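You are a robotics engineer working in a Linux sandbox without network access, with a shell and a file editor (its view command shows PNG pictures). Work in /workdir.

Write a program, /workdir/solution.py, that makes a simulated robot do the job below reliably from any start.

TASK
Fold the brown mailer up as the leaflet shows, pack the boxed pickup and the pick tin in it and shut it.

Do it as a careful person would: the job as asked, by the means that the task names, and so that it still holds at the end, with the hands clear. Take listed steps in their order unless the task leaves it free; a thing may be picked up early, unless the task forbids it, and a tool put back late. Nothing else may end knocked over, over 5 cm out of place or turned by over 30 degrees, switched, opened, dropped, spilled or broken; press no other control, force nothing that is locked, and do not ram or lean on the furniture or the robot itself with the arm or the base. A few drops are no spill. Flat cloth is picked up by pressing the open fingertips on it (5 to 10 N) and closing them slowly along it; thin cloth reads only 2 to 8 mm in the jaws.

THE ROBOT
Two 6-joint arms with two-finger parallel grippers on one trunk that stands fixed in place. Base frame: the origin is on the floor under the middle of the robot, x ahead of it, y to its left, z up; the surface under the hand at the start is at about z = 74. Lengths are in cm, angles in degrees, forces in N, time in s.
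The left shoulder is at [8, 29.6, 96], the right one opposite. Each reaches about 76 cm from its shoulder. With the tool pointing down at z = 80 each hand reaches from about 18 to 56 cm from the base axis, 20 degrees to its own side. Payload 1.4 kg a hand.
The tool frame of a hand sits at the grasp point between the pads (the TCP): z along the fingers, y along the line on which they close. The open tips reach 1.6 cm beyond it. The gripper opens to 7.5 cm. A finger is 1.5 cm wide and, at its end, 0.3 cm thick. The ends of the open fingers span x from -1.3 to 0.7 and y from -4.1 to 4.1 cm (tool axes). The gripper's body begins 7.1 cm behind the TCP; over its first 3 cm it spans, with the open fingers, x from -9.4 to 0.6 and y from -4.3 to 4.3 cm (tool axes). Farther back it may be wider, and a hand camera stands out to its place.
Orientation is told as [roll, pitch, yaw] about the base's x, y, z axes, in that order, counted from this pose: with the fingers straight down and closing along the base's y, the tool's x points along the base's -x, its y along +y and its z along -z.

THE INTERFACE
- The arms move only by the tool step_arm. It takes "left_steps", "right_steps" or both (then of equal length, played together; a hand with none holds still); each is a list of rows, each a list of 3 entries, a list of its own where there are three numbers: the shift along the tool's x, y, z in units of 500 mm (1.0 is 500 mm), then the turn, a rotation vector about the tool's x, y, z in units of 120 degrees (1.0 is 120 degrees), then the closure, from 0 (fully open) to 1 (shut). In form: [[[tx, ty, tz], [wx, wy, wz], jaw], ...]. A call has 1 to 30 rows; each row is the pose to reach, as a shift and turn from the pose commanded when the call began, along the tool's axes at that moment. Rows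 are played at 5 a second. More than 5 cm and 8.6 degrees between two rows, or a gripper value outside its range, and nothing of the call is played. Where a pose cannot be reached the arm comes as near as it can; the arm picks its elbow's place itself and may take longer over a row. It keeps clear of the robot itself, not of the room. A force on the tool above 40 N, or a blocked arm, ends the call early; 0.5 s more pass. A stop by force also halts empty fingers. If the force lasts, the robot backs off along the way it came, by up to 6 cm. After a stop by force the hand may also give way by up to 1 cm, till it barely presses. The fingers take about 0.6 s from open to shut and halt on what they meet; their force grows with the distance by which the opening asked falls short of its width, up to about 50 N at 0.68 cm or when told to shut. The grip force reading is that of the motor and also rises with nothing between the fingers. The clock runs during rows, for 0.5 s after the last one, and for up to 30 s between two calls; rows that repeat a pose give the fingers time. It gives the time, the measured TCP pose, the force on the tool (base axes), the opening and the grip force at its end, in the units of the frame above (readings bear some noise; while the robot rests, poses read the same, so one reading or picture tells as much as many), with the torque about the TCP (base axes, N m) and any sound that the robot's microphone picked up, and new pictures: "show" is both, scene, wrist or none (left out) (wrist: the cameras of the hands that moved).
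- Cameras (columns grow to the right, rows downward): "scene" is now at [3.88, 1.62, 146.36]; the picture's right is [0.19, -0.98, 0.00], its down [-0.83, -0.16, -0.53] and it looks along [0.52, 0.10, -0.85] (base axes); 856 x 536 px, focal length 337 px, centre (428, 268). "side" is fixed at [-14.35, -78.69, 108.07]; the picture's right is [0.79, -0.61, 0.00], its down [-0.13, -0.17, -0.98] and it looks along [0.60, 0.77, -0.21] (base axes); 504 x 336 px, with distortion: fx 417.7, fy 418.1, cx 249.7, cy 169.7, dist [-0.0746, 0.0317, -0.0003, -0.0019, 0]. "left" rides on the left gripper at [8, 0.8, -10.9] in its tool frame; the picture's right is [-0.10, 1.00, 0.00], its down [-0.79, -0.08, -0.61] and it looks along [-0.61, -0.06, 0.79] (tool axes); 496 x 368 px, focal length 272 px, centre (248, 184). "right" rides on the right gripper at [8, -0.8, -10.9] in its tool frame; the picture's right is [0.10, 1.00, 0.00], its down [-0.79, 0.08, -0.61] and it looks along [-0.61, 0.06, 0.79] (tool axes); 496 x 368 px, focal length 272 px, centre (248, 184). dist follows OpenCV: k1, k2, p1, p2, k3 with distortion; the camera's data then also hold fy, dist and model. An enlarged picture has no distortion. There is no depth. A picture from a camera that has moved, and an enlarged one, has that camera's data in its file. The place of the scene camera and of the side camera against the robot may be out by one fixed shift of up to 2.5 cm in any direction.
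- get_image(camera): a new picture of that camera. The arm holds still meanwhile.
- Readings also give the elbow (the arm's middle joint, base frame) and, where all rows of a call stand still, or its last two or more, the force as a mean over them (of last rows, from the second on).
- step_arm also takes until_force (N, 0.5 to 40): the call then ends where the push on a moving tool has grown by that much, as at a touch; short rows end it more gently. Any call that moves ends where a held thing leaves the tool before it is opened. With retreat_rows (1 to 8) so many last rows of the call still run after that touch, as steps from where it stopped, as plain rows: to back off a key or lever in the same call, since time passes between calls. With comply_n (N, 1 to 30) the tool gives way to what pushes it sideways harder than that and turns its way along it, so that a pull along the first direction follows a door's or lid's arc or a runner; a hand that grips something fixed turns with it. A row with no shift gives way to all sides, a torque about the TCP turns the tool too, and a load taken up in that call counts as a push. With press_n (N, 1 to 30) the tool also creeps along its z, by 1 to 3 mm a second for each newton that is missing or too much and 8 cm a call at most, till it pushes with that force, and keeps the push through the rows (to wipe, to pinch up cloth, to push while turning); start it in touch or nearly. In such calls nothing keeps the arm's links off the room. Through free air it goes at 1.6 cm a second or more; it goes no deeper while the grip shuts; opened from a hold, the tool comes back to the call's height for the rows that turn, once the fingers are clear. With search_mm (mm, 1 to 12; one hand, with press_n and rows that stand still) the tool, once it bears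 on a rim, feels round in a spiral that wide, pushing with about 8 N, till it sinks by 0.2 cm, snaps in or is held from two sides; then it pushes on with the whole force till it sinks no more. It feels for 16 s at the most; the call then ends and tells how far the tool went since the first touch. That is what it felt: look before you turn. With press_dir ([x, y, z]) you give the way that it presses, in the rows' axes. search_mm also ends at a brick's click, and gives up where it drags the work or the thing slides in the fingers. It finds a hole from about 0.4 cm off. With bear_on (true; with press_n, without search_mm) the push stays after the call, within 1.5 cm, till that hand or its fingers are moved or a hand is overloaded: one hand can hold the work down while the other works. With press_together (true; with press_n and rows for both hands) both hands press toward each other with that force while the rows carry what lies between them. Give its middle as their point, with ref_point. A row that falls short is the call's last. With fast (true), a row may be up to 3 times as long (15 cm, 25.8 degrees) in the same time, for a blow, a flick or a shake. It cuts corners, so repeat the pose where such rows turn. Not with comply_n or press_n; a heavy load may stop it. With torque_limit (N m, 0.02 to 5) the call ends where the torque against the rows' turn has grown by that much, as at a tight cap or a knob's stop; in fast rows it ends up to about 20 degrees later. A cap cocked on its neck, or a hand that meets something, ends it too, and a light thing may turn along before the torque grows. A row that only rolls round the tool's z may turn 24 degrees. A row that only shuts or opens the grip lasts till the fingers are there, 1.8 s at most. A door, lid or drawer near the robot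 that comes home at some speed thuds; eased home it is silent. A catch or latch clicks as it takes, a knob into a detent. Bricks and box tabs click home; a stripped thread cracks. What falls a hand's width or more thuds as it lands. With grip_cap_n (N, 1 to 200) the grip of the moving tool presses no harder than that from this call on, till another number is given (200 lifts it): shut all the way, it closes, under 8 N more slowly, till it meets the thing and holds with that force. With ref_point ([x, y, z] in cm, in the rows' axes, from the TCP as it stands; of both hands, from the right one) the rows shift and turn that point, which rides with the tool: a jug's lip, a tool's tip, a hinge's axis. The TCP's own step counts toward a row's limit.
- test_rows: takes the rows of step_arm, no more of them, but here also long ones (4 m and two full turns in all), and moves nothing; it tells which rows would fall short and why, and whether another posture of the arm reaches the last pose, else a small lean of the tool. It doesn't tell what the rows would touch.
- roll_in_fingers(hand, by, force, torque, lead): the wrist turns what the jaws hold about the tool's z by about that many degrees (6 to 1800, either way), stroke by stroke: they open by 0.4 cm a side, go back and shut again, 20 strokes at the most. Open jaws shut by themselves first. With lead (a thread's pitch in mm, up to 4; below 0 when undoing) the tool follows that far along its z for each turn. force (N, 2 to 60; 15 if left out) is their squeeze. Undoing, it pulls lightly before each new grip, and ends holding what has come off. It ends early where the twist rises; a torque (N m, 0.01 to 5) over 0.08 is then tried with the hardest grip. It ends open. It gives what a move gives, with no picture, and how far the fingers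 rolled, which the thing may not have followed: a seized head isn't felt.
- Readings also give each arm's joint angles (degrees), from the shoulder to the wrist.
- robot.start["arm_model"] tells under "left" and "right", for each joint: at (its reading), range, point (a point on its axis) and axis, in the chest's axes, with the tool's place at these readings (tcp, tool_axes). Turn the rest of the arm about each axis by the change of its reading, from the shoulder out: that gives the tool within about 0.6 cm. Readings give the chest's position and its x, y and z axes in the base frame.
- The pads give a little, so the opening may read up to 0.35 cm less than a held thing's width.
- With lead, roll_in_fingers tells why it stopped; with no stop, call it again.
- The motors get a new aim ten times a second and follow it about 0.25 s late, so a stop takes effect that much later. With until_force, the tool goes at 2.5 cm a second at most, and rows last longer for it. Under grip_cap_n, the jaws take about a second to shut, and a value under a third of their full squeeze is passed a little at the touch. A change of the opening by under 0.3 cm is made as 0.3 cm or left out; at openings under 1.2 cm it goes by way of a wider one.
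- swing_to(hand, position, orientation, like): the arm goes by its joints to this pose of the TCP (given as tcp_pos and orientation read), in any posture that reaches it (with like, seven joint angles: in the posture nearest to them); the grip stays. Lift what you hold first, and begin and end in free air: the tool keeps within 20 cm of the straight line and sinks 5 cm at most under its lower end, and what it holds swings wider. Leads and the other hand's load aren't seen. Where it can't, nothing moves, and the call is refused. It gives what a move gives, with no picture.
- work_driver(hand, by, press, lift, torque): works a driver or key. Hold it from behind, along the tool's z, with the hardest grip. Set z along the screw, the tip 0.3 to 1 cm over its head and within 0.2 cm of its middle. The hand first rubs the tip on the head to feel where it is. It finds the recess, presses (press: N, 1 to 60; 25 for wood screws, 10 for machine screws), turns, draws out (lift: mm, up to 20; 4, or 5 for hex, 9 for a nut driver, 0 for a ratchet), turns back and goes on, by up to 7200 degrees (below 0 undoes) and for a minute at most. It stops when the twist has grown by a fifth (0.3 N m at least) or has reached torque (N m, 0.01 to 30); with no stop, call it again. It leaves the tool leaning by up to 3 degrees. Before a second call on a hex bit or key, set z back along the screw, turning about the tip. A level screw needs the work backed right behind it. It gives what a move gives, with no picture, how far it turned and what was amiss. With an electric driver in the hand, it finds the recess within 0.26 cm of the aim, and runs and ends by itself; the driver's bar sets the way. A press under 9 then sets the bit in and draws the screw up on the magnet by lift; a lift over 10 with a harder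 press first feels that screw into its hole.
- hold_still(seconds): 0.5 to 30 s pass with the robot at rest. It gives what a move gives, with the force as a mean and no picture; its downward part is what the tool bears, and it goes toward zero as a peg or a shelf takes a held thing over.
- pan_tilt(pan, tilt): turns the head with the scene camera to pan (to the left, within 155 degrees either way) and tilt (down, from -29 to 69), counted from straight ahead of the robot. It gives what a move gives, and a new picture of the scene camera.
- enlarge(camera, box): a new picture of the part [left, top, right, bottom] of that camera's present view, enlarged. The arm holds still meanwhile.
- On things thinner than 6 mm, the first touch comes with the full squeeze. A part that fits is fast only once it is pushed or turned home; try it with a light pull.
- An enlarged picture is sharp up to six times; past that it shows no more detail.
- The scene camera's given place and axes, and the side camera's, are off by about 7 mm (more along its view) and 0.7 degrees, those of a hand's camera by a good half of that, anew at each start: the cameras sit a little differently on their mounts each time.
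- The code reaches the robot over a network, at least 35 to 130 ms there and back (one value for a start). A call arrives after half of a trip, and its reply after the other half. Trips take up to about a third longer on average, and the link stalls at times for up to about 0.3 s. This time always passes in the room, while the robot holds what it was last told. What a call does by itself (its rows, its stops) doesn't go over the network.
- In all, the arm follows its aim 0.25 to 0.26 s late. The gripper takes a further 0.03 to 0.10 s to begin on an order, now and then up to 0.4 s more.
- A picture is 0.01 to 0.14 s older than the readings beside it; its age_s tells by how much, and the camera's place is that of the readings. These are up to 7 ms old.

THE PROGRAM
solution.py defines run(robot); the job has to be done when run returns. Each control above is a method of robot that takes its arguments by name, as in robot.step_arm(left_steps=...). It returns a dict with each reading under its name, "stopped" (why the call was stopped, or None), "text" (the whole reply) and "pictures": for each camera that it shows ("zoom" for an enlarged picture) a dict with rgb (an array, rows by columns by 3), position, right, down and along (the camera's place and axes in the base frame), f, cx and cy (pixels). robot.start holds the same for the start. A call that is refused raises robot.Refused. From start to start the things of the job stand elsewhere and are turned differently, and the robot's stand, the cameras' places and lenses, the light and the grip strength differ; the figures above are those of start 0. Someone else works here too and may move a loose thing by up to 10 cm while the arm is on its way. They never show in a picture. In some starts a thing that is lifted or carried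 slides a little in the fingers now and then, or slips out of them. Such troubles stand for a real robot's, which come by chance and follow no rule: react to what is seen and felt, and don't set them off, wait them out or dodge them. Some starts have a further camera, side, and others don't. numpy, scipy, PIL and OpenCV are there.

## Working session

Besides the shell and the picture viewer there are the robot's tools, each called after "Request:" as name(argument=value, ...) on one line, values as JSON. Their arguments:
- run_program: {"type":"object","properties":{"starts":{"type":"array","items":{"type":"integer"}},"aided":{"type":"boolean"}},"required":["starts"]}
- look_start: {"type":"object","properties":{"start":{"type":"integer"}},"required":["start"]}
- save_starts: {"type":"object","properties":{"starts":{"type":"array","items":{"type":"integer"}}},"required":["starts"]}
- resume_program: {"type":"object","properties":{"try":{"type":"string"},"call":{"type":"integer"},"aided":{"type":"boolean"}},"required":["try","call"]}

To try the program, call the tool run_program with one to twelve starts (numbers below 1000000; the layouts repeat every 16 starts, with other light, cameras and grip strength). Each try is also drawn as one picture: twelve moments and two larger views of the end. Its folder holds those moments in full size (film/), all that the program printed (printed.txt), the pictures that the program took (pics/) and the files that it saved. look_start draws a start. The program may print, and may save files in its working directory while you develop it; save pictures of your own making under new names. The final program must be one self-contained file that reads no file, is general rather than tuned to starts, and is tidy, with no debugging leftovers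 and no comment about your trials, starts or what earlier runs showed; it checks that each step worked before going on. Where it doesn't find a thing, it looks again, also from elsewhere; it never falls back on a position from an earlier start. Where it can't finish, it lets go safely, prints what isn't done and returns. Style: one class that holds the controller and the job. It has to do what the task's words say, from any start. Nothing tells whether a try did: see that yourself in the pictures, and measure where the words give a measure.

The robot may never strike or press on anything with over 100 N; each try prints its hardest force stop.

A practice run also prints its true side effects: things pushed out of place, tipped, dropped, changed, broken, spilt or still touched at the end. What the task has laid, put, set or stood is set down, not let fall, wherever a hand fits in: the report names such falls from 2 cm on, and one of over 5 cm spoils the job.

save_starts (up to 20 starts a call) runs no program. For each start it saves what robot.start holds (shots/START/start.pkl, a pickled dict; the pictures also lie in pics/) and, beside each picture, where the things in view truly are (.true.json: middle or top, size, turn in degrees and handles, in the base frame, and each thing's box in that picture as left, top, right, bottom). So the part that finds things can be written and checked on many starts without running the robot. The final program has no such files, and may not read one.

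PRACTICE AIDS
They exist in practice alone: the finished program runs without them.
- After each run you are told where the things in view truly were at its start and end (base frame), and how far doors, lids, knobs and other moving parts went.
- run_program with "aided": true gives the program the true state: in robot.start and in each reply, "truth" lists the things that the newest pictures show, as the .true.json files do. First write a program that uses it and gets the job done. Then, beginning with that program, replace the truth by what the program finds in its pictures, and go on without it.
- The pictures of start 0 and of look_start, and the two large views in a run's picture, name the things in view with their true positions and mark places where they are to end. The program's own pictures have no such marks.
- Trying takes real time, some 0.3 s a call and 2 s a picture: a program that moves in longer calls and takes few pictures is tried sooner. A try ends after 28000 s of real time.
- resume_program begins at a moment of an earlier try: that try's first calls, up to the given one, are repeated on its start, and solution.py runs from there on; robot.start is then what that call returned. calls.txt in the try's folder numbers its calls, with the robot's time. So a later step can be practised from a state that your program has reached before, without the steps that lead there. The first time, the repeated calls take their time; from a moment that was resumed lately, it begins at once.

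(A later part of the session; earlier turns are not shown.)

```bash
cd /workdir; cat src/00_head.py src/10_motion.py
```

```text
"""Fold the brown mailer, pack the boxed pickup and the pick tin in it, and shut it.

Lengths are in cm and angles in degrees. The mailer's frame has its origin on the table under the
middle of the floor panel, X to the right, Y toward the lid and Z up.
"""
import re
from collections import namedtuple

import cv2
import numpy as np
from scipy.optimize import least_squares
from scipy.spatial.transform import Rotation

RIGHT, LEFT = 1, -1
NAME = {RIGHT: 'right', LEFT: 'left'}
TABLE = 74.0
UP = np.array([0.0, 0.0, 1.0])
FINGERS_DOWN = np.diag([-1.0, 1.0, -1.0])
TIP = np.array([0.1, 0.0, 1.6])
PALM = np.array([0.7, 0.0, -6.0])  # the edge between the fingers
CAMERA = np.array([8.0, 0.0, -12.5])  # from the fingertips
WRIST = np.array([-4.3, 0.0, -19.0])
DECK_EDGE = 18.5  # the nearest that a hand's camera may come, for the robot's own body
OPEN = 7.5
CELL = 0.5
MAP = np.stack(np.meshgrid(np.arange(0, 95, CELL), np.arange(-75, 75, CELL), TABLE, indexing='ij'), -1)[:, :, 0]
CARD = 0.3
EAR_IN = 75
K = [1, 0.6, 0.06, 0.4, 1.0]
HINGE = np.array([0.0, 5.64, 7.05])  # the lid's, when the walls stand

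# Stages of rolling a side: the outer wall's angle, the fold over it, where the fingertip bears on
# the inner wall, the hand's lean and its opening.
ROLL = ((6, 25, 5, 52, 0), (15, 37, 5.3, 55, 0), (30, 42, 5.5, 60, 2), (45, 48, 5.5, 62, 5), (60, 55, 5.5, 62, 7.5),
        (75, 62, 5.5, 58, 7.5), (86, 72, 5.3, 50, 7.5), (84, 84, 5, 42, 7.5), (80, 90, 4.6, 38, 7.5),
        (82, 100, 4.5, 33, 7.5), (83, 112, 4.4, 28, 7.5), (84, 124, 4.3, 20, 6.5), (86, 136, 4.2, 12, 5),
        (88, 150, 4, 5, 3.6))

# Where the hands look at the flat blank from: the fingertips' place (ahead, aside, up) and grip()'s angles.
SIGHTS = (((2, 17, 12), 90, 0, 0), ((2, 15, 11), 90, 20, 45), ((-2, 15, 11), 130, 35, 0), ((-5, 14, 12), 175, 30, 0),
          ((6, 16, 9), 90, 15, 10), ((0, 14, 13), 90, 50, 10), ((-2, 15, 12), 170, 25, -40))
WIDE = (40, 40, 25, 15, 8, 4, 3, 3)  # how many pixels away a fit seeks edges, round by round

# Each hand's item: its name, its size (a round one has no length), the height of the fingertips on it,
# how much nearer than its middle they take it, and where they put it in the mailer.
Item = namedtuple('Item', 'name length width height grip_height nearer berth')
ITEM = {RIGHT: Item('pick tin', 0, 5.4, 1.7, 0.55, 0, (3.2, -0.1)),
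        LEFT: Item('boxed pickup', 9, 5, 2.7, 1.2, 0.5, (-3.2, -0.2))}

# A waypoint of the fingertips: speed is in cm a row, force is what the hand is to push with there, by that part.
Way = namedtuple('Way', 'point axes gap speed force part', defaults=(0.0, 3.0, (0, 0, 0), TIP))


def vec(*values):
    return np.array(values, float)


def unit(v):
    return v / (np.linalg.norm(v, axis=-1, keepdims=True) + 1e-12)


def turn(v):
    return cv2.Rodrigues(np.radians(np.asarray(v, float)))[0]


def turn_of(matrix):
    return np.degrees(Rotation.from_matrix(matrix).as_rotvec())


def sin(a):
    return np.sin(np.radians(a))


def cos(a):
    return np.cos(np.radians(a))


def atan2(y, x):
    return np.degrees(np.arctan2(y, x))


def wrap(a):
    return (a + 180) % 360 - 180


def tool(fin=90, back=0, side=0):
    """Fingers down with their broad part toward the heading fin; the wrist then leans away from
    that heading by back, and to the right of it by side."""
    return turn([0, 0, fin]) @ turn([side, 0, 0]) @ turn([0, -back, 0]) @ FINGERS_DOWN


def grip(hand, fin=90, back=0, side=0):
    """tool() as told for the right hand, mirrored for the left one."""
    return tool(fin, back, side) if hand == RIGHT else tool(180 - fin, back, -side)


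SQUARE = turn([0, 0, -90])  # the mailer's axes when its lid points away from the robot

# The arm: base turn, upper arm, forearm and wrist link (from the vertical), wrist swing and roll.
UPPER_ARM, FOREARM, WRIST_LINK = 26.4, 25.23, 7.38
WRIST_TO_TCP = vec(4.34, 0, 16.67)
STIFFNESS = vec(250, 300, 220, 15, 14, 9)  # N m a radian
JOINT_STEPS = np.eye(6) + np.pad(np.triu(np.ones((3, 3)), 1), (1, 2))  # how each motor changes those angles


def shoulder(hand):
    return vec(6, -30 * hand, 96)


def joints_of(hand, position, axes):
    """The joint angles for a TCP pose, and how many degrees they keep from the nearest limit."""
    wrist = position - axes @ WRIST_TO_TCP - shoulder(hand)
    heading = atan2(wrist[1], wrist[0])
    local = turn([0, 0, -heading]) @ axes
    link = atan2(local[0, 2], local[2, 2]) % 360
    swing = -np.degrees(np.arcsin(np.clip(local[1, 2], -1, 1)))
    roll = atan2(local[1, 0], local[1, 1])
    out = np.hypot(wrist[0], wrist[1]) - 2 - WRIST_LINK * sin(link)
    up = wrist[2] - WRIST_LINK * cos(link)
    bend = (out ** 2 + up ** 2 - UPPER_ARM ** 2 - FOREARM ** 2) / (2 * UPPER_ARM * FOREARM)
    elbow = np.degrees(np.arccos(np.clip(bend, -1, 1)))
    upper = atan2(out, up) - atan2(FOREARM * sin(elbow), UPPER_ARM + FOREARM * cos(elbow))
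    slack = min(elbow - 12 - 100 * max(bend - 1, 0), 161 - elbow, 88 - abs(link - upper - elbow - 13.75),
                88 - abs(swing), 118 - abs(roll), upper + 88)
    return vec(heading, upper, upper + elbow, link, swing, roll), slack


def pose_of(hand, q):
    out = 2 + UPPER_ARM * sin(q[1]) + FOREARM * sin(q[2]) + WRIST_LINK * sin(q[3])
    up = UPPER_ARM * cos(q[1]) + FOREARM * cos(q[2]) + WRIST_LINK * cos(q[3])
    axes = turn([0, 0, q[0]]) @ turn([0, q[3], 0]) @ turn([q[4], 0, 0]) @ turn([0, 0, q[5]])
    return shoulder(hand) + vec(out * cos(q[0]), out * sin(q[0]), up) + axes @ WRIST_TO_TCP, axes


def turned_by(hand, position, axes, change):
    """A TCP pose after the motors have turned by change."""
    q, _ = joints_of(hand, position, axes)
    before, after = pose_of(hand, q), pose_of(hand, q + change @ JOINT_STEPS)
    return position + after[0] - before[0], after[1] @ before[1].T @ axes


def pushing(hand, position, axes, force, part):
    """The command that makes the soft joints push with force when the hand is held at this pose."""
    if not np.any(force):
        return position, axes
    nudged = [turned_by(hand, position, axes, step) for step in np.degrees(1e-4) * np.eye(6)]
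    torques = np.array([p - position + (a - axes) @ part for p, a in nudged]) / 1e-4 @ force / 100
    return turned_by(hand, position, axes, np.degrees(torques / STIFFNESS))


def room(hand, points, axes):
    """The least margin, in degrees of a joint, that an arm keeps with its fingertips at these points."""
    behind = min(-5, (axes @ CAMERA)[0], (axes @ WRIST)[0] - 2)
    return min(min(joints_of(hand, point - axes @ TIP, axes)[1], 5 * (point[0] + behind - DECK_EDGE)) for point in points)


def easiest(hand, points, options):
    """The first of these tool axes that leaves the arm room at all points, or else the roomiest."""
    return max(options, key=lambda axes: min(room(hand, points, axes), 15))


def clearance(axes, gap):
    """How far the lowest corner of the fingertips lies below their middle."""
    return 0.6 * abs(axes[2, 0]) + (gap / 2 + 0.3) * abs(axes[2, 1])


def blank_panels():
    """The flat blank: for each panel its parent, a point of its crease, the way that it extends
    from there, and its convex outline, which begins and ends on the crease."""
    def both_halves(points):
        return points + [(-x, y) for x, y in reversed(points)]

    panels = {
        'floor': (None, (0, 0), (0, 1), both_halves([(9.33, -5.64), (9.33, 5.64)])),
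        'front': ('floor', (0, -5.64), (0, -1), both_halves([(9, -5.64), (9, -12.45)])),
        'back': ('floor', (0, 5.64), (0, 1), both_halves([(9, 5.64), (9, 12.54)])),
        'lid': ('back', (0, 12.54), (0, 1), both_halves([(8.2, 12.54), (8.2, 23.53)])),
        'tuck': ('lid', (0, 23.53), (0, 1), both_halves(
            [(7.7, 23.53), (7.7, 27.65), (7.5, 28.5), (7.1, 29.1), (6.5, 29.5), (5.7, 29.65)]))}
    ear = [(9, 5.8), (14.05, 5.8), (14.05, 10.7), (11.6, 12.03), (9, 12.24)]
    wing = [(8.2, 12.7), (10.2, 13.3), (11.4, 14.1), (12.2, 14.9), (14.05, 17.3), (14.05, 20.6), (8.2, 22.8)]
    for s in (RIGHT, LEFT):
        for name, parent, outline in (
                ('front ear', 'front', [(x, -y) for x, y in ear]),
                ('back ear', 'back', ear),
                ('wing', 'lid', wing),
                ('outer', 'floor', [(9.33, -5.72), (16.23, -5.72), (16.23, 5.72), (9.33, 5.72)]),
                ('top', ('outer', s), [(16.23, -5.28), (16.92, -5.28), (16.92, 5.28), (16.23, 5.28)]),
                ('inner', ('top', s), [(16.92, -5.28), (23.58, -5.02), (23.58, 5.02), (16.92, 5.28)])):
            panels[name, s] = (parent, (s * outline[0][0], 0), (s, 0), [(s * x, y) for x, y in outline])
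    return panels


def outline_samples(panels, step=0.45):
    """Points along the panels' edges: the panel, the point and the edge's outward normal."""
    owners, points, normals = [], [], []
    for index, (name, (_, _, _, outline)) in enumerate(panels.items()):
        corners = np.array(outline, float)
        for a, b in zip(corners, np.roll(corners, -1, 0)):
            normal = unit(vec(b[1] - a[1], a[0] - b[0]))
            normal *= np.sign(normal @ (a - corners.mean(0)))
            count = max(1, int(np.linalg.norm(b - a) / step))
            for share in (np.arange(count) + 0.5) / count:
                x, y = a + (b - a) * share
                on_notch = y < -12.4 and abs(x) < 1.3
                on_tab = abs(x) > 23.5 and 1.8 < abs(y) < 4.1
                if not (on_notch or on_tab):
                    owners.append(index)
                    points.append((x, y, 0))
                    normals.append((*normal, 0))
    return np.array(owners), np.array(points), np.array(normals)


PANELS = blank_panels()
MIDDLE = vec(0, 4.6, 0)  # of the smallest circle round the flat blank
INDEX = {name: i for i, name in enumerate(PANELS)}
PARENT = [INDEX.get(panel[0]) for panel in PANELS.values()]
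CREASE = np.array([(*panel[1], 0) for panel in PANELS.values()], float)
CREASE_AXIS = np.cross([(*panel[2], 0) for panel in PANELS.values()], UP)
OUTLINE = [np.array([(x, y, 0) for x, y in panel[3]], float) for panel in PANELS.values()]
EDGE_OWNER, EDGE_POINT, EDGE_NORMAL = outline_samples(PANELS)
CARRIED_BY = np.eye(len(PANELS), dtype=bool)
for _child, _parent in enumerate(PARENT[1:], 1):
    CARRIED_BY[_child] |= CARRIED_BY[_parent]


def shape_of(blank):
    """Each panel's rotation and shift from flat coordinates, for blank = (x, y, yaw, creases...)."""
    turns, shifts = [turn([0, 0, blank[2]])], [vec(blank[0], blank[1], TABLE + CARD / 2)]
    for i, parent in enumerate(PARENT[1:], 1):
        turns.append(turns[parent] @ turn(CREASE_AXIS[i] * blank[2 + i]))
        shifts.append(shifts[parent] + (turns[parent] - turns[i]) @ CREASE[i])
    return np.array(turns), np.array(shifts)


def panel_hits(shape, eye, points):
    """For rays from eye through points: the nearest panel met, and where (1 is at the point)."""
    nearest, panel = np.full(len(points), np.inf), np.full(len(points), -1)
    for i, (axes, shift) in enumerate(zip(*shape)):
        start, rays = (eye - shift) @ axes, (points - eye) @ axes
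        reach = -start[2] / np.where(np.abs(rays[:, 2]) < 1e-9, 1e-9, rays[:, 2])
        hit = start[:2] + reach[:, None] * rays[:, :2]
        corners = OUTLINE[i][:, :2]
        along = np.roll(corners, -1, 0) - corners
        cross = along[:, 0] * (hit[:, 1:] - corners[:, 1]) - along[:, 1] * (hit[:, :1] - corners[:, 0])
        better = ((cross > 0).all(1) | (cross < 0).all(1)) & (reach > 0) & (reach < nearest)
        nearest[better], panel[better] = reach[better], i
    return panel, nearest


def project(view, points):
    local = (np.asarray(points, float) - view['eye']) @ view['axes']
    return view['centre'] + view['f'] * local[..., :2] / np.maximum(local[..., 2:], 0.1)


def unproject(view, pixels, height):
    """Where the rays through pixels meet the level that lies height over the table."""
    flat = (np.asarray(pixels, float) - view['centre']) / view['f']
    rays = np.concatenate([flat, np.ones_like(flat[..., :1])], -1) @ view['axes'].T
    return view['eye'] + rays * (TABLE + height - view['eye'][2]) / np.minimum(rays[..., 2:], -1e-3)


def cells_of(points):
    """Base coordinates as pixels of the map."""
    return (np.asarray(points)[..., 1::-1] - MAP[0, 0, 1::-1]) / CELL + 0.5


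def filled(outlines, size=MAP.shape[:2]):
    """A mask of the convex hulls of these groups of pixels."""
    mask = np.zeros(size, np.uint8)
    for pixels in outlines:
        cv2.fillConvexPoly(mask, cv2.convexHull(np.round(8 * np.clip(pixels - 0.5, -4e3, 4e3)).astype(np.int32)), 1, shift=3)
    return mask > 0


def distance_to(mask):
    """How far each cell of the map lies from a mask; inside it, below zero."""
    outside, inside = (cv2.distanceTransform(m.astype(np.uint8), cv2.DIST_L2, 5) for m in (~mask, mask))
    return np.clip((outside - inside) * CELL, -99, 99)


def patches(mask):
    """The pixels of each connected part of a mask, the largest first."""
    count, labels, stats, _ = cv2.connectedComponentsWithStats(mask.astype(np.uint8))
    return [np.argwhere(labels == i)[:, ::-1] + 0.5 for i in 1 + np.argsort(-stats[1:count, cv2.CC_STAT_AREA])[:20]]


def sample(image, pixels):
    pixels = np.clip(pixels - 0.5, -9, 9999).astype(np.float32)
    return cv2.remap(image, pixels[..., 0], pixels[..., 1], cv2.INTER_LINEAR,
                     borderMode=cv2.BORDER_CONSTANT, borderValue=(np.nan,) * 4)


# The estimate: each arm's errors (joint zeros, their slopes, its stand, its camera's mount), the
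# scene camera's error, and the blank's place and crease angles.
ARM_SPREAD = np.r_[0.7, 1.5, 1.5, 4, 2.5, 3.5, [0.4] * 6, 0.9, 0.9, 0.9, 0.6, 0.8, 0.5, [0.5] * 3, [0.45] * 3]
ARM = {RIGHT: slice(0, 24), LEFT: slice(24, 48)}
SCENE = slice(48, 54)
BLANK = slice(54, 56 + len(PANELS))
PLACE = np.arange(54, 57)
WORK_MIDDLE = vec(36, 0, 80)


def true_pose(hand, position, axes, errors):
    """Where a hand truly is when it reads this pose: its joints' zeros are off and its wrist sags."""
    q, _ = joints_of(hand, position, axes)
    middle = vec(45 * hand, 45, 140, 170, 0, 0)
    change = errors[:6] + errors[6:12] * np.radians(q - middle)
    change[3] += 0.5 * sin(q[3])
    change[4] += 0.3 * sin(q[4]) * cos(q[3])
    position, axes = turned_by(hand, position, axes, change)
    stand = turn(errors[15:18])
    return WORK_MIDDLE + stand @ (position - WORK_MIDDLE) + errors[12:15], stand @ axes


class Upset(Exception):
    """A step has gone wrong; a fresh look and another try may mend it."""


class Unfinished(Exception):
    """The job can't be finished; it carries what isn't done."""


class MailerJob:
    """The controller and the job."""

    def __init__(self, robot):
        self.robot = robot
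        self.reading = dict(robot.start)
        self.command = {hand: self.read_pose(hand) for hand in NAME}
        self.gap = {hand: self.reading[NAME[hand] + '_width'] for hand in NAME}
        spread = np.r_[ARM_SPREAD, ARM_SPREAD, [1.5] * 3, [0.7] * 3, 5, 5, 10, [0.2] * (len(PANELS) - 1)]
        self.state, self.doubt = np.zeros(len(spread)), np.diag(spread ** 2)
        self.scene = robot.start['pictures']['scene']
        self.carrying = False
        self.clicks = 0
        self.support = self.clearing = None
        self.unsure = set()

    # ------------------------------------------------------------------ moving

    def call(self, control, **arguments):
        reply = getattr(self.robot, control)(**arguments)
        self.reading.update(reply)
        self.clicks += ' '.join(re.findall('heard:.*', reply['text'])).count('click')
        return reply

    def read_pose(self, hand):
        angles = self.reading[NAME[hand] + '_orientation']
        axes = Rotation.from_euler('xyz', angles, degrees=True).as_matrix() @ FINGERS_DOWN
        return vec(*self.reading[NAME[hand] + '_tcp_pos']), axes

    def width(self, hand):
        return self.reading[NAME[hand] + '_width']

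    def frame(self):
        x, y, yaw = self.state[BLANK][:3]
        return vec(x, y, TABLE), turn([0, 0, yaw])

    def true_tip(self, hand):
        position, axes = true_pose(hand, *self.read_pose(hand), self.state[ARM[hand]])
        return position + axes @ TIP

    def tip(self, hand):
        """The point between a hand's fingertips and the tool's axes, in the mailer's frame."""
        position, axes = true_pose(hand, *self.read_pose(hand), self.state[ARM[hand]])
        origin, frame = self.frame()
        return (position + axes @ TIP - origin) @ frame, frame.T @ axes

    def at(self, point, axes, gap=0.0, speed=3.0, force=(0, 0, 0)):
        """A waypoint that is told in the mailer's frame."""
        origin, frame = self.frame()
        return Way(origin + frame @ point, frame @ axes, gap, speed, frame @ force)

    def aim(self, hand, point, axes):
        """The pose to command so that the fingertips truly come to point."""
        wanted = point - axes @ TIP
        position, turned = wanted, axes
        for _ in range(4):
            got, got_axes = true_pose(hand, position, turned, self.state[ARM[hand]])
            position, turned = position + wanted - got, axes @ got_axes.T @ turned
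        return position, turned

    @staticmethod
    def rows_between(start, end, speed):
        """Evenly spaced rows of (position, axes, gap) that take the fingertips along a straight line."""
        tips = [position + axes @ TIP for position, axes, _ in (start, end)]
        twist = turn_of(start[1].T @ end[1])
        count = int(max(np.linalg.norm(tips[1] - tips[0]) / speed, np.linalg.norm(twist) / min(8, 3 + 2 * speed))) + 1
        rows = []
        for share in np.arange(1, count + 1) / count:
            axes = start[1] @ turn(twist * share)
            rows.append((tips[0] + (tips[1] - tips[0]) * share - axes @ TIP, axes, start[2] + (end[2] - start[2]) * share))
        return rows

    def rows_to(self, hand, waypoints):
        rows = [(*self.command[hand], self.gap[hand])]
        for point, axes, gap, speed, force, part in waypoints:
            rows += self.rows_between(rows[-1], (*pushing(hand, *self.aim(hand, point, axes), force, part), gap), speed)
        return rows[1:]

    def move(self, paths, **options):
        """Play each hand's waypoints, both hands at once. Card that slips from between the fingers
        is no reason to stop."""
        rows = {hand: self.rows_to(hand, waypoints) for hand, waypoints in paths.items()}
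        while rows:
            count = min(30, max(map(len, rows.values())))
            parts = {hand: (path + path[-1:] * count)[:count] for hand, path in rows.items()}
            steps = {NAME[hand] + '_steps': [
                [((position - self.command[hand][0]) @ self.command[hand][1] / 50).tolist(),
                 (turn_of(self.command[hand][1].T @ axes) / 120).tolist(), float(np.clip(1 - gap / OPEN, 0, 1))]
                for position, axes, gap in part] for hand, part in parts.items()}
            reply = self.call('step_arm', **steps, **options)
            stop = reply['stopped'] or ''
            if stop:
                count = int((re.findall(r'row (\d+)', stop) or [count])[0])
            for hand, part in parts.items():
                self.command[hand], self.gap[hand] = part[count - 1][:2], part[count - 1][2]
            rows = {hand: path[count:] for hand, path in rows.items() if path[count:]}
            if 'held thing' in stop and not self.carrying:
                rows = {hand: self.rows_between((*self.read_pose(hand), self.gap[hand]), (*self.command[hand], self.gap[hand]), 2)
                        + rows.get(hand, []) for hand in NAME}
                self.command = {hand: self.read_pose(hand) for hand in NAME}
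            elif stop or 'out of reach' in reply['text']:
                self.command.update({hand: self.read_pose(hand) for hand in (NAME if stop else parts)})
                raise Upset(stop or 'a pose is out of reach')

    def go(self, hand, *waypoints, **options):
        self.move({hand: waypoints}, **options)

    def shut(self, hand, way, force):
        """Close the jaws at a waypoint until they rest, which takes a while on card that gives."""
        for _ in range(6):
            before = self.width(hand)
            self.go(hand, *[way._replace(gap=0)] * 3, grip_cap_n=force)
            if before - self.width(hand) < 0.15 or self.width(hand) < CARD + 0.1:
                break

    def wait(self, seconds):
        while seconds > 0:
            self.call('hold_still', seconds=float(np.clip(seconds, 0.5, 30)))
            seconds -= 30
```

```bash
cd /workdir; cat src/40_fold.py
```

```text
    # ------------------------------------------------------------------ folding

    def angle(self, panel):
        return self.state[BLANK][2 + INDEX[panel]]

    def place_of(self, panel, angles=()):
        """A panel's rotation and shift in the mailer's frame, with some creases set anew."""
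        blank = np.r_[0, 0, 0, self.state[BLANK][3:]]
        for name, value in dict(angles).items():
            blank[2 + INDEX[name]] = value
        turns, shifts = shape_of(blank)
        return turns[INDEX[panel]], shifts[INDEX[panel]] - TABLE * UP

    def hold_down(self, hand, spot, axes, gap=0.0, force=16, height=11):
        touch = vec(*spot, CARD + clearance(axes, gap) - 0.2)
        self.go(hand, self.at((*spot, height), axes, gap, 4.5), self.at(touch + 1.5 * UP, axes, gap),
                self.at(touch, axes, gap, 0.7), self.at(touch, axes, gap, 0.5, -force * UP))
        self.glance()

    def lift_off(self, hand, height=11):
        point, axes = self.tip(hand)
        return [self.at(point + UP * 1.5, axes, self.gap[hand], 1), self.at((*point[:2], max(height, point[2] + 2)), axes, self.gap[hand])]

    def by_flap(self, flap, reach, height, side, speed, inward=0, down=0):
        """A waypoint for the shut fingers' leading corner, reach outward of a flap's crease."""
        crease, outward, lean = flap
        axes = lean(side)
        return self.at(crease + (reach + 0.3) * outward + (height + clearance(axes, 0)) * UP, axes, 0, speed,
                       -inward * outward - down * UP)

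    def pry_up(self, hand, flap, length, force=9, last=40):
        """Push on a flat flap's edge and raise it by friction, so that its crease sets a little."""
        self.go(hand, self.by_flap(flap, length + 0.7, 1.5, -5, 3), self.by_flap(flap, length + 0.7, -0.1, -5, 0.5, 0, 11),
                self.by_flap(flap, length - 0.4, -0.1, -5, 0.7, force, 11), self.by_flap(flap, length - 0.4, -0.1, -5, 0.25, force, 3))
        path = [self.by_flap(flap, (length - 0.4) * cos(angle), (length - 0.4) * sin(angle), -5, 0.4,
                             force * cos(angle), force * sin(angle) - 3) for angle in np.linspace(0, last, 5)[1:]]
        self.go(hand, *path, *path[-1:] * 3)
        self.go(hand, self.by_flap(flap, length + 1.5, length * sin(last), 10, 1))

    def riding(self, panel, point, axes, angles):
        """The pose in the mailer's frame of something that is fixed to a panel, told in flat coordinates."""
        turned, shift = self.place_of(panel, angles)
        return turned @ point + shift, turned @ axes

    def behind_lid(self, hand, angle, tilt=0, aside=7, speed=1.5, radius=6.2):
        """A waypoint for the shut fingers behind the lid, with the back wall at angle and the floor
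        tilted up about the front crease. The lid's own crease gives a little."""
        lean = angle + tilt
        axes = grip(hand, 90, np.interp(lean, (0, 30, 90, 140), (10, 7, 2, -5)), np.interp(lean, (45, 75, 110, 140), (78, 65, 45, 35)))
        lid = angle + min(8, 0.3 * lean)
        point = vec(hand * aside, 11.28 + 6.9 * cos(angle) + radius * cos(lid) + 0.4 * sin(lid),
                    6.9 * sin(angle) + radius * sin(lid) - 0.4 * cos(lid))
        point = turn([tilt, 0, 0]) @ point + (0, -5.64, CARD / 2)
        return self.at(point, axes, 0, speed)

    def roll_up(self, flap, length, first, last, push=3):
        """Waypoints that raise a flap's lifted edge by friction and then push on its face."""
        crease, outward, lean = flap
        path = []
        for angle in np.linspace(first, last, 14):
            axes = lean(np.interp(angle, (25, 80), (8, 30)))
            along = cos(angle) * outward + sin(angle) * UP
            onward = cos(angle) * UP - sin(angle) * outward
            by_edge = length * along + min(1.6, length * sin(angle) - 0.5) * axes[:, 2] + 0.7 * axes[:, 1] * np.sign(axes[:, 1] @ outward)
            by_face = (length - 1.3) * along - 0.5 * onward
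            point = by_edge + (by_face - by_edge) * np.interp(angle, (60, 90), (0, 1))
            force = 2.5 * onward - np.interp(angle, (10, 70), (push, 0)) * along
            path.append(self.at(crease + point + CARD / 2 * UP, axes, 0, 0.8, force))
        return path

    def behind_ear(self, hand, wall, angle, radius=3.9, speed=1.0, push=2.0):
        """A waypoint for the shut fingers low on the outer face of a standing wall's ear."""
        toward = 1 if wall == 'front' else -1
        along, onward = vec(hand * cos(angle), toward * sin(angle), 0), vec(-hand * sin(angle), toward * cos(angle), 0)
        lean = 90 - self.angle(wall)
        point = vec(9 * hand, -toward * (5.64 + 2 * sin(lean)), 2.1 + radius * sin(angle) * sin(lean)) + radius * along - 0.6 * onward
        if wall == 'back':
            axes = grip(hand, 90, np.interp(angle, (20, 75, 130), (5, 28, 42)), np.interp(angle, (75, 130), (60, 50)))
        else:
            axes = grip(hand, 180, 40, np.interp(angle, (30, 110), (-18, 0)))
        return self.at(point, axes, 0, speed, push * onward)

    def rolling(self, hand, outer, fold, radius, lean, gap, speed=1.0):
        """A waypoint with the inner fingertip on a side's inner wall, when the outer wall stands
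        at outer and the inner wall is folded by fold."""
        def toward(angle):
            return vec(cos(angle), sin(angle))

        inner = (vec(9.33, CARD / 2) + 6.9 * toward(outer) + 0.69 * toward(outer + fold / 2)
                 + radius * toward(outer + fold) + 0.25 * toward(outer + fold - 90))
        middle = inner + gap / 2 * toward(-lean)
        return self.at((hand * middle[0], -1.6, middle[1]), grip(hand, 90, np.interp(outer, (15, 60), (15, 31)), lean), gap, speed)

    def on_ear(self, hand, wall, angle, gap, above=0.0, speed=1.0):
        ear, toward = (wall + ' ear', hand), 1 if wall == 'back' else -1
        point, _ = self.riding(ear, vec(12 * hand, 9.8 * toward, 0), np.eye(3), {wall: angle, ear: 88})
        return self.at(point + above * UP, grip(hand, 90, angle - 40 if wall == 'back' else 114 - max(angle, 76), 0), gap, speed)

    def square_wall(self, hand, wall):
        """Take a leaning wall by its ear and stand it up until the ear meets the floor; returns the
        waypoints that let go of it."""
        first = self.angle(wall)
        self.go(hand, self.on_ear(hand, wall, first, 3.5, 7, 4), self.on_ear(hand, wall, first, 3.5, 0, 1.5))
        self.shut(hand, self.on_ear(hand, wall, first, 0), 30)
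        path = [self.on_ear(hand, wall, angle, 0, 0, 0.6) for angle in np.linspace(first, 98, 4)[1:]]
        self.go(hand, *path, path[-1]._replace(force=-7 * UP))
        self.expect({wall: 80})
        return [self.at(*self.tip(hand)), *[self.at(*self.tip(hand), 3.5)] * 2, self.on_ear(hand, wall, 85, 3.5, 7, 2)]

    def round_ears(self, hand, height, gap, force=0, speed=1.5):
        """A waypoint with both ears of a side between the jaws."""
        return self.at((9 * hand, np.interp(height, (0.6, 2.2), (0.4, -0.3)), height), grip(hand, 90, 26, 0), gap, speed, -force * UP)

    def hold_walls(self, hand):
        """Stand both walls upright and have the other hand keep them so, by the two ears of its side:
        as they lean, their ears stand too high for a side to be rolled over them."""
        self.go(hand, *self.square_wall(hand, 'front'))
        letting_go = self.square_wall(hand, 'back')
        self.go(-hand, *self.lift_off(-hand, 9), self.round_ears(-hand, 9, 4), self.round_ears(-hand, 2.2, 4))
        self.shut(-hand, self.round_ears(-hand, 2.2, 0), 4)
        self.go(-hand, self.round_ears(-hand, 0.6, 0, 0, 0.3), self.round_ears(-hand, 0.6, 0, 14, 0.4))
        self.shut(-hand, self.round_ears(-hand, 0.6, 0, 14), 15)
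        self.go(hand, *letting_go)
        self.expect({'front': 90, 'back': 91})

    def push_wing_back(self, hand):
        """Bend a wing backward until it stays so, or the rolling side would catch it."""
        self.go(hand, *[self.at((12.3 * hand, y, 12.5), grip(hand, 90, 55, 0), 0, speed)
                        for y, speed in ((0, 4.5), (3.5, 3), (7.8, 0.8), (7.8, 1), (7.8, 1), (0, 3))])
        self.expect({('wing', hand): -3})

    def astride(self, hand, height, gap, force=0, speed=0.6, back=49, side=0):
        """A waypoint with the fingers on both faces of a side and the palm over its top."""
        point = (hand * (9.5 - max(gap, 1) / 2 - 4 * sin(side)), np.interp(back, (22, 49), (-1.4, 3)), height)
        return self.at(point, grip(hand, 90, back, side), gap, speed, -force * UP)._replace(part=PALM)

    def pinch_side(self, hand):
        """Close a rolled side. Its tabs drag on the floor, so the inner finger pushes low and rises as it does."""
        self.go(hand, *[self.astride(hand, height, gap, 0, 0.6, 22, side) for height, gap, side in
                        ((2.6, 3.8, 0), (1.3, 3.8, -5), (1.3, 3.0, -9), (1.3, 2.4, -8))], grip_cap_n=200)
        self.go(hand, *[self.astride(hand, height, gap, 0, 0.6, 22, side) for height, gap, side in
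                        ((1.4, 1.8, -5), (1.5, 1.3, -2), (1.5, 1.3, 0)) for _ in range(2)], grip_cap_n=25)
        self.shut(hand, self.astride(hand, 1.5, 0, back=22), 20)

    def press_tabs(self, hand):
        """With a light pinch on a rolled side, press on its top with the palm until the tabs click home."""
        before = self.clicks
        for force in (8, 15, 22):
            if self.clicks == before:
                self.go(hand, *[self.astride(hand, 2.6, 0, force)] * 3)
        if self.clicks > before:
            self.go(hand, *[self.astride(hand, 2.6, 1.3, 18)] * 3)
        self.go(hand, self.astride(hand, 3.2, self.gap[hand], 0, 1.5))
        return self.clicks > before

    def reaching(self, hand, points, fin, back, side):
        """The least backward lean, from back on, at which a hand reaches these points of the mailer's frame."""
        origin, frame = self.frame()
        points = [origin + frame @ point for point in points]
        return next((lean for lean in range(back, 50, 3) if room(hand, points, frame @ grip(hand, fin, lean, side)) > 12), 50)

    def get_under_lid(self, hand):
        """Pry a wing up a little and slide the fingers under it."""
        back = self.reaching(-hand, [vec(0.5 * hand, 18.5, z) for z in (0, 8)], 90, 25, 15)
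        self.hold_down(-hand, (0.5 * hand, 18.5), grip(-hand, 90, back, 15), height=8)
        back = self.reaching(hand, [vec(13 * hand, 18.7, z) for z in (0, 6)], 90, 18, -5)
        flap = (vec(8.2 * hand, 18.7, 0), vec(hand, 0, 0), lambda side: grip(hand, 90, back, side))
        self.go(hand, self.by_flap(flap, 7, 6, 0, 4.5))
        for _ in range(3):
            self.pry_up(hand, flap, 5.85)
            if self.raised(hand, ('wing', hand), 12) > 6:
                break
        self.go(hand, self.by_flap(flap, 7, 1.5, 40, 2), self.by_flap(flap, 6.8, 0.1, 40, 0.7),
                self.by_flap(flap, 4.4, 0.1, 52, 0.7), self.by_flap(flap, 4.7, 0.1, 55, 0.7))
        self.go(-hand, *self.lift_off(-hand, 5))

    def raise_back(self, hand):
        """Tilt the floor against the held front wall, so that that crease sets too; then sweep the
        back wall over in two goes, for the holding hand has to get out of the lid's way."""
        self.get_under_lid(hand)
        self.expect({'back': 6})
        self.hold_down(-hand, (5 * hand, -8), grip(-hand, 180, 30, 15), height=5)
        tilting = [self.behind_lid(hand, min(10, tilt / 2), tilt, 9) for tilt in (8, 15, 22, 30, 38, 45)]
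        self.go(hand, self.behind_lid(hand, 2, 5, 12.3, 1), self.behind_lid(hand, 3, 6, 9, 1), *tilting)
        self.wait(8)
        self.go(hand, *tilting[-2::-1])
        self.go(-hand, *self.lift_off(-hand, 7))
        self.expect({'front': 20, 'back': 10, 'lid': 3})
        self.hold_down(-hand, (4 * hand, -2), grip(-hand, 180, 28, -14), height=7)
        self.go(hand, *[self.behind_lid(hand, angle, 0, 9) for angle in range(15, 101, 10)])
        self.wait(4)
        self.go(hand, *[self.behind_lid(hand, angle, 0, 9) for angle in (90, 75, 60, 48)])
        self.go(-hand, *self.lift_off(-hand, 7))
        self.expect({'back': 52})
        self.hold_down(-hand, (-18.5 * hand, 0), grip(-hand, 180, 38, 0), OPEN, 22, 7)
        sweep = [self.behind_lid(hand, angle, 0, np.interp(angle, (55, 100), (9, 6))) for angle in range(55, 146, 10)]
        self.go(hand, *sweep)
        self.wait(10)
        self.go(hand, *sweep[-2:1:-1], self.behind_lid(hand, 72, aside=17))
        self.move({each: self.lift_off(each) for each in NAME})
        self.expect({'back': 82, 'lid': 0})

    def raise_front(self, hand):
        self.hold_down(-hand, (-1.5 * hand, 2), grip(-hand, 180, 38, -4), 0, 18)
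        flap = (vec(2 * hand, -5.64, 0), vec(0, -1, 0), lambda side: grip(hand, 180, 33, -side))
        path = self.roll_up(flap, 6.81, self.angle('front') + 3, 143)
        self.go(hand, self.by_flap(flap, 7.5, 9, 5, 4.5), self.by_flap(flap, 7.5, 1.0, 5, 1.5), *path)
        self.wait(10)
        self.go(hand, *path[-2:4:-1])
        for each in (hand, -hand):
            self.go(each, *self.lift_off(each))
        self.expect({'front': 82})

    def fold_ears(self, hand):
        self.hold_down(-hand, (-4 * hand, -1), grip(-hand, 180, 20, 0), 0, 20, 13)
        for wall in ('back', 'front'):
            ear = (wall + ' ear', hand)
            if self.angle(ear) > EAR_IN:
                continue
            outside = self.behind_ear(hand, wall, -22, 7, 3, 0)
            self.go(hand, outside._replace(point=outside.point + (0, -3 * hand, 9), speed=4.5), outside,
                    self.behind_ear(hand, wall, -25, push=0), *[self.behind_ear(hand, wall, angle) for angle in range(5, 156, 15)])
            self.wait(6)
            back = [self.behind_ear(hand, wall, angle, push=0) for angle in (140, 120, 100, 80, 65)]
            self.go(hand, *back, back[-1]._replace(point=back[-1].point + (0, -7 * hand, 5), speed=3))
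            self.expect({ear: 88})
        for each in (hand, -hand):
            self.go(each, *self.lift_off(each, 13))

    def fold_side(self, hand):
        """Go under a side's end, stand its outer wall up, roll the inner wall over the ears and lock it."""
        first = not self.side_locked(-hand)
        self.hold_down(-hand, (-4.3 * hand, 0) if first else (-3 * hand, 0.5), grip(-hand, 90, 30, 12 if first else 4), 0, 20, 13)
        flap = (vec(16.3 * hand, 0, 0), vec(hand, 0, 0), lambda side: grip(hand, 90, 15, side))
        self.go(hand, self.by_flap(flap, 8, 9, 0, 4.5))
        for _ in range(3):
            self.pry_up(hand, flap, 7.28, 9, 52)
            if self.raised(hand, ('inner', hand), 14) > 6:
                break
        if first:
            self.hold_walls(hand)
        self.push_wing_back(hand)
        self.go(hand, self.by_flap(flap, 8.5, 9, 20, 4.5), self.by_flap(flap, 8.5, 1.5, 40, 2), self.by_flap(flap, 8.2, 0.1, 40, 0.7),
                self.by_flap(flap, 5.5, 0.1, 48, 0.7), *[self.rolling(hand, *stage) for stage in ROLL[:12]], grip_cap_n=200)
        self.expect({(part, hand): 90 for part in ('outer', 'top', 'inner')})
        if not first:
            self.go(-hand, *self.lift_off(-hand, 6), self.at((-9 * hand, -2, 14), grip(-hand, 130, 30, 10)))
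        self.go(hand, *[self.rolling(hand, *stage) for stage in ROLL[12:]])
        self.pinch_side(hand)
        self.go(hand, *[self.astride(hand, 1.6, 1.9, back=22)] * 2, self.astride(hand, 2.6, 1.9, back=30), self.astride(hand, 3.3, 1.7))
        self.shut(hand, self.astride(hand, 3.3, 0), 5)
        if first:
            self.shut(-hand, self.round_ears(-hand, 0.6, 0, 8), 3)
        locked = self.press_tabs(hand)
        if first:
            self.go(-hand, self.round_ears(-hand, 0.7, 0), *[self.round_ears(-hand, 0.7, 3.5)] * 2, self.at((-9 * hand, -2, 11), grip(-hand, 90, 33, 0), 3.5))
            locked = locked or self.press_tabs(hand)
        self.go(hand, self.astride(hand, 3.3, 1, 0, 1.5)._replace(gap=3), self.astride(hand, 11, 1, 0, 2, 40)._replace(gap=3))
        self.expect({'front': 90, 'back': 90})

    def side_locked(self, hand):
        return self.angle(('outer', hand)) > 80 and self.angle(('top', hand)) + self.angle(('inner', hand)) > 165
```

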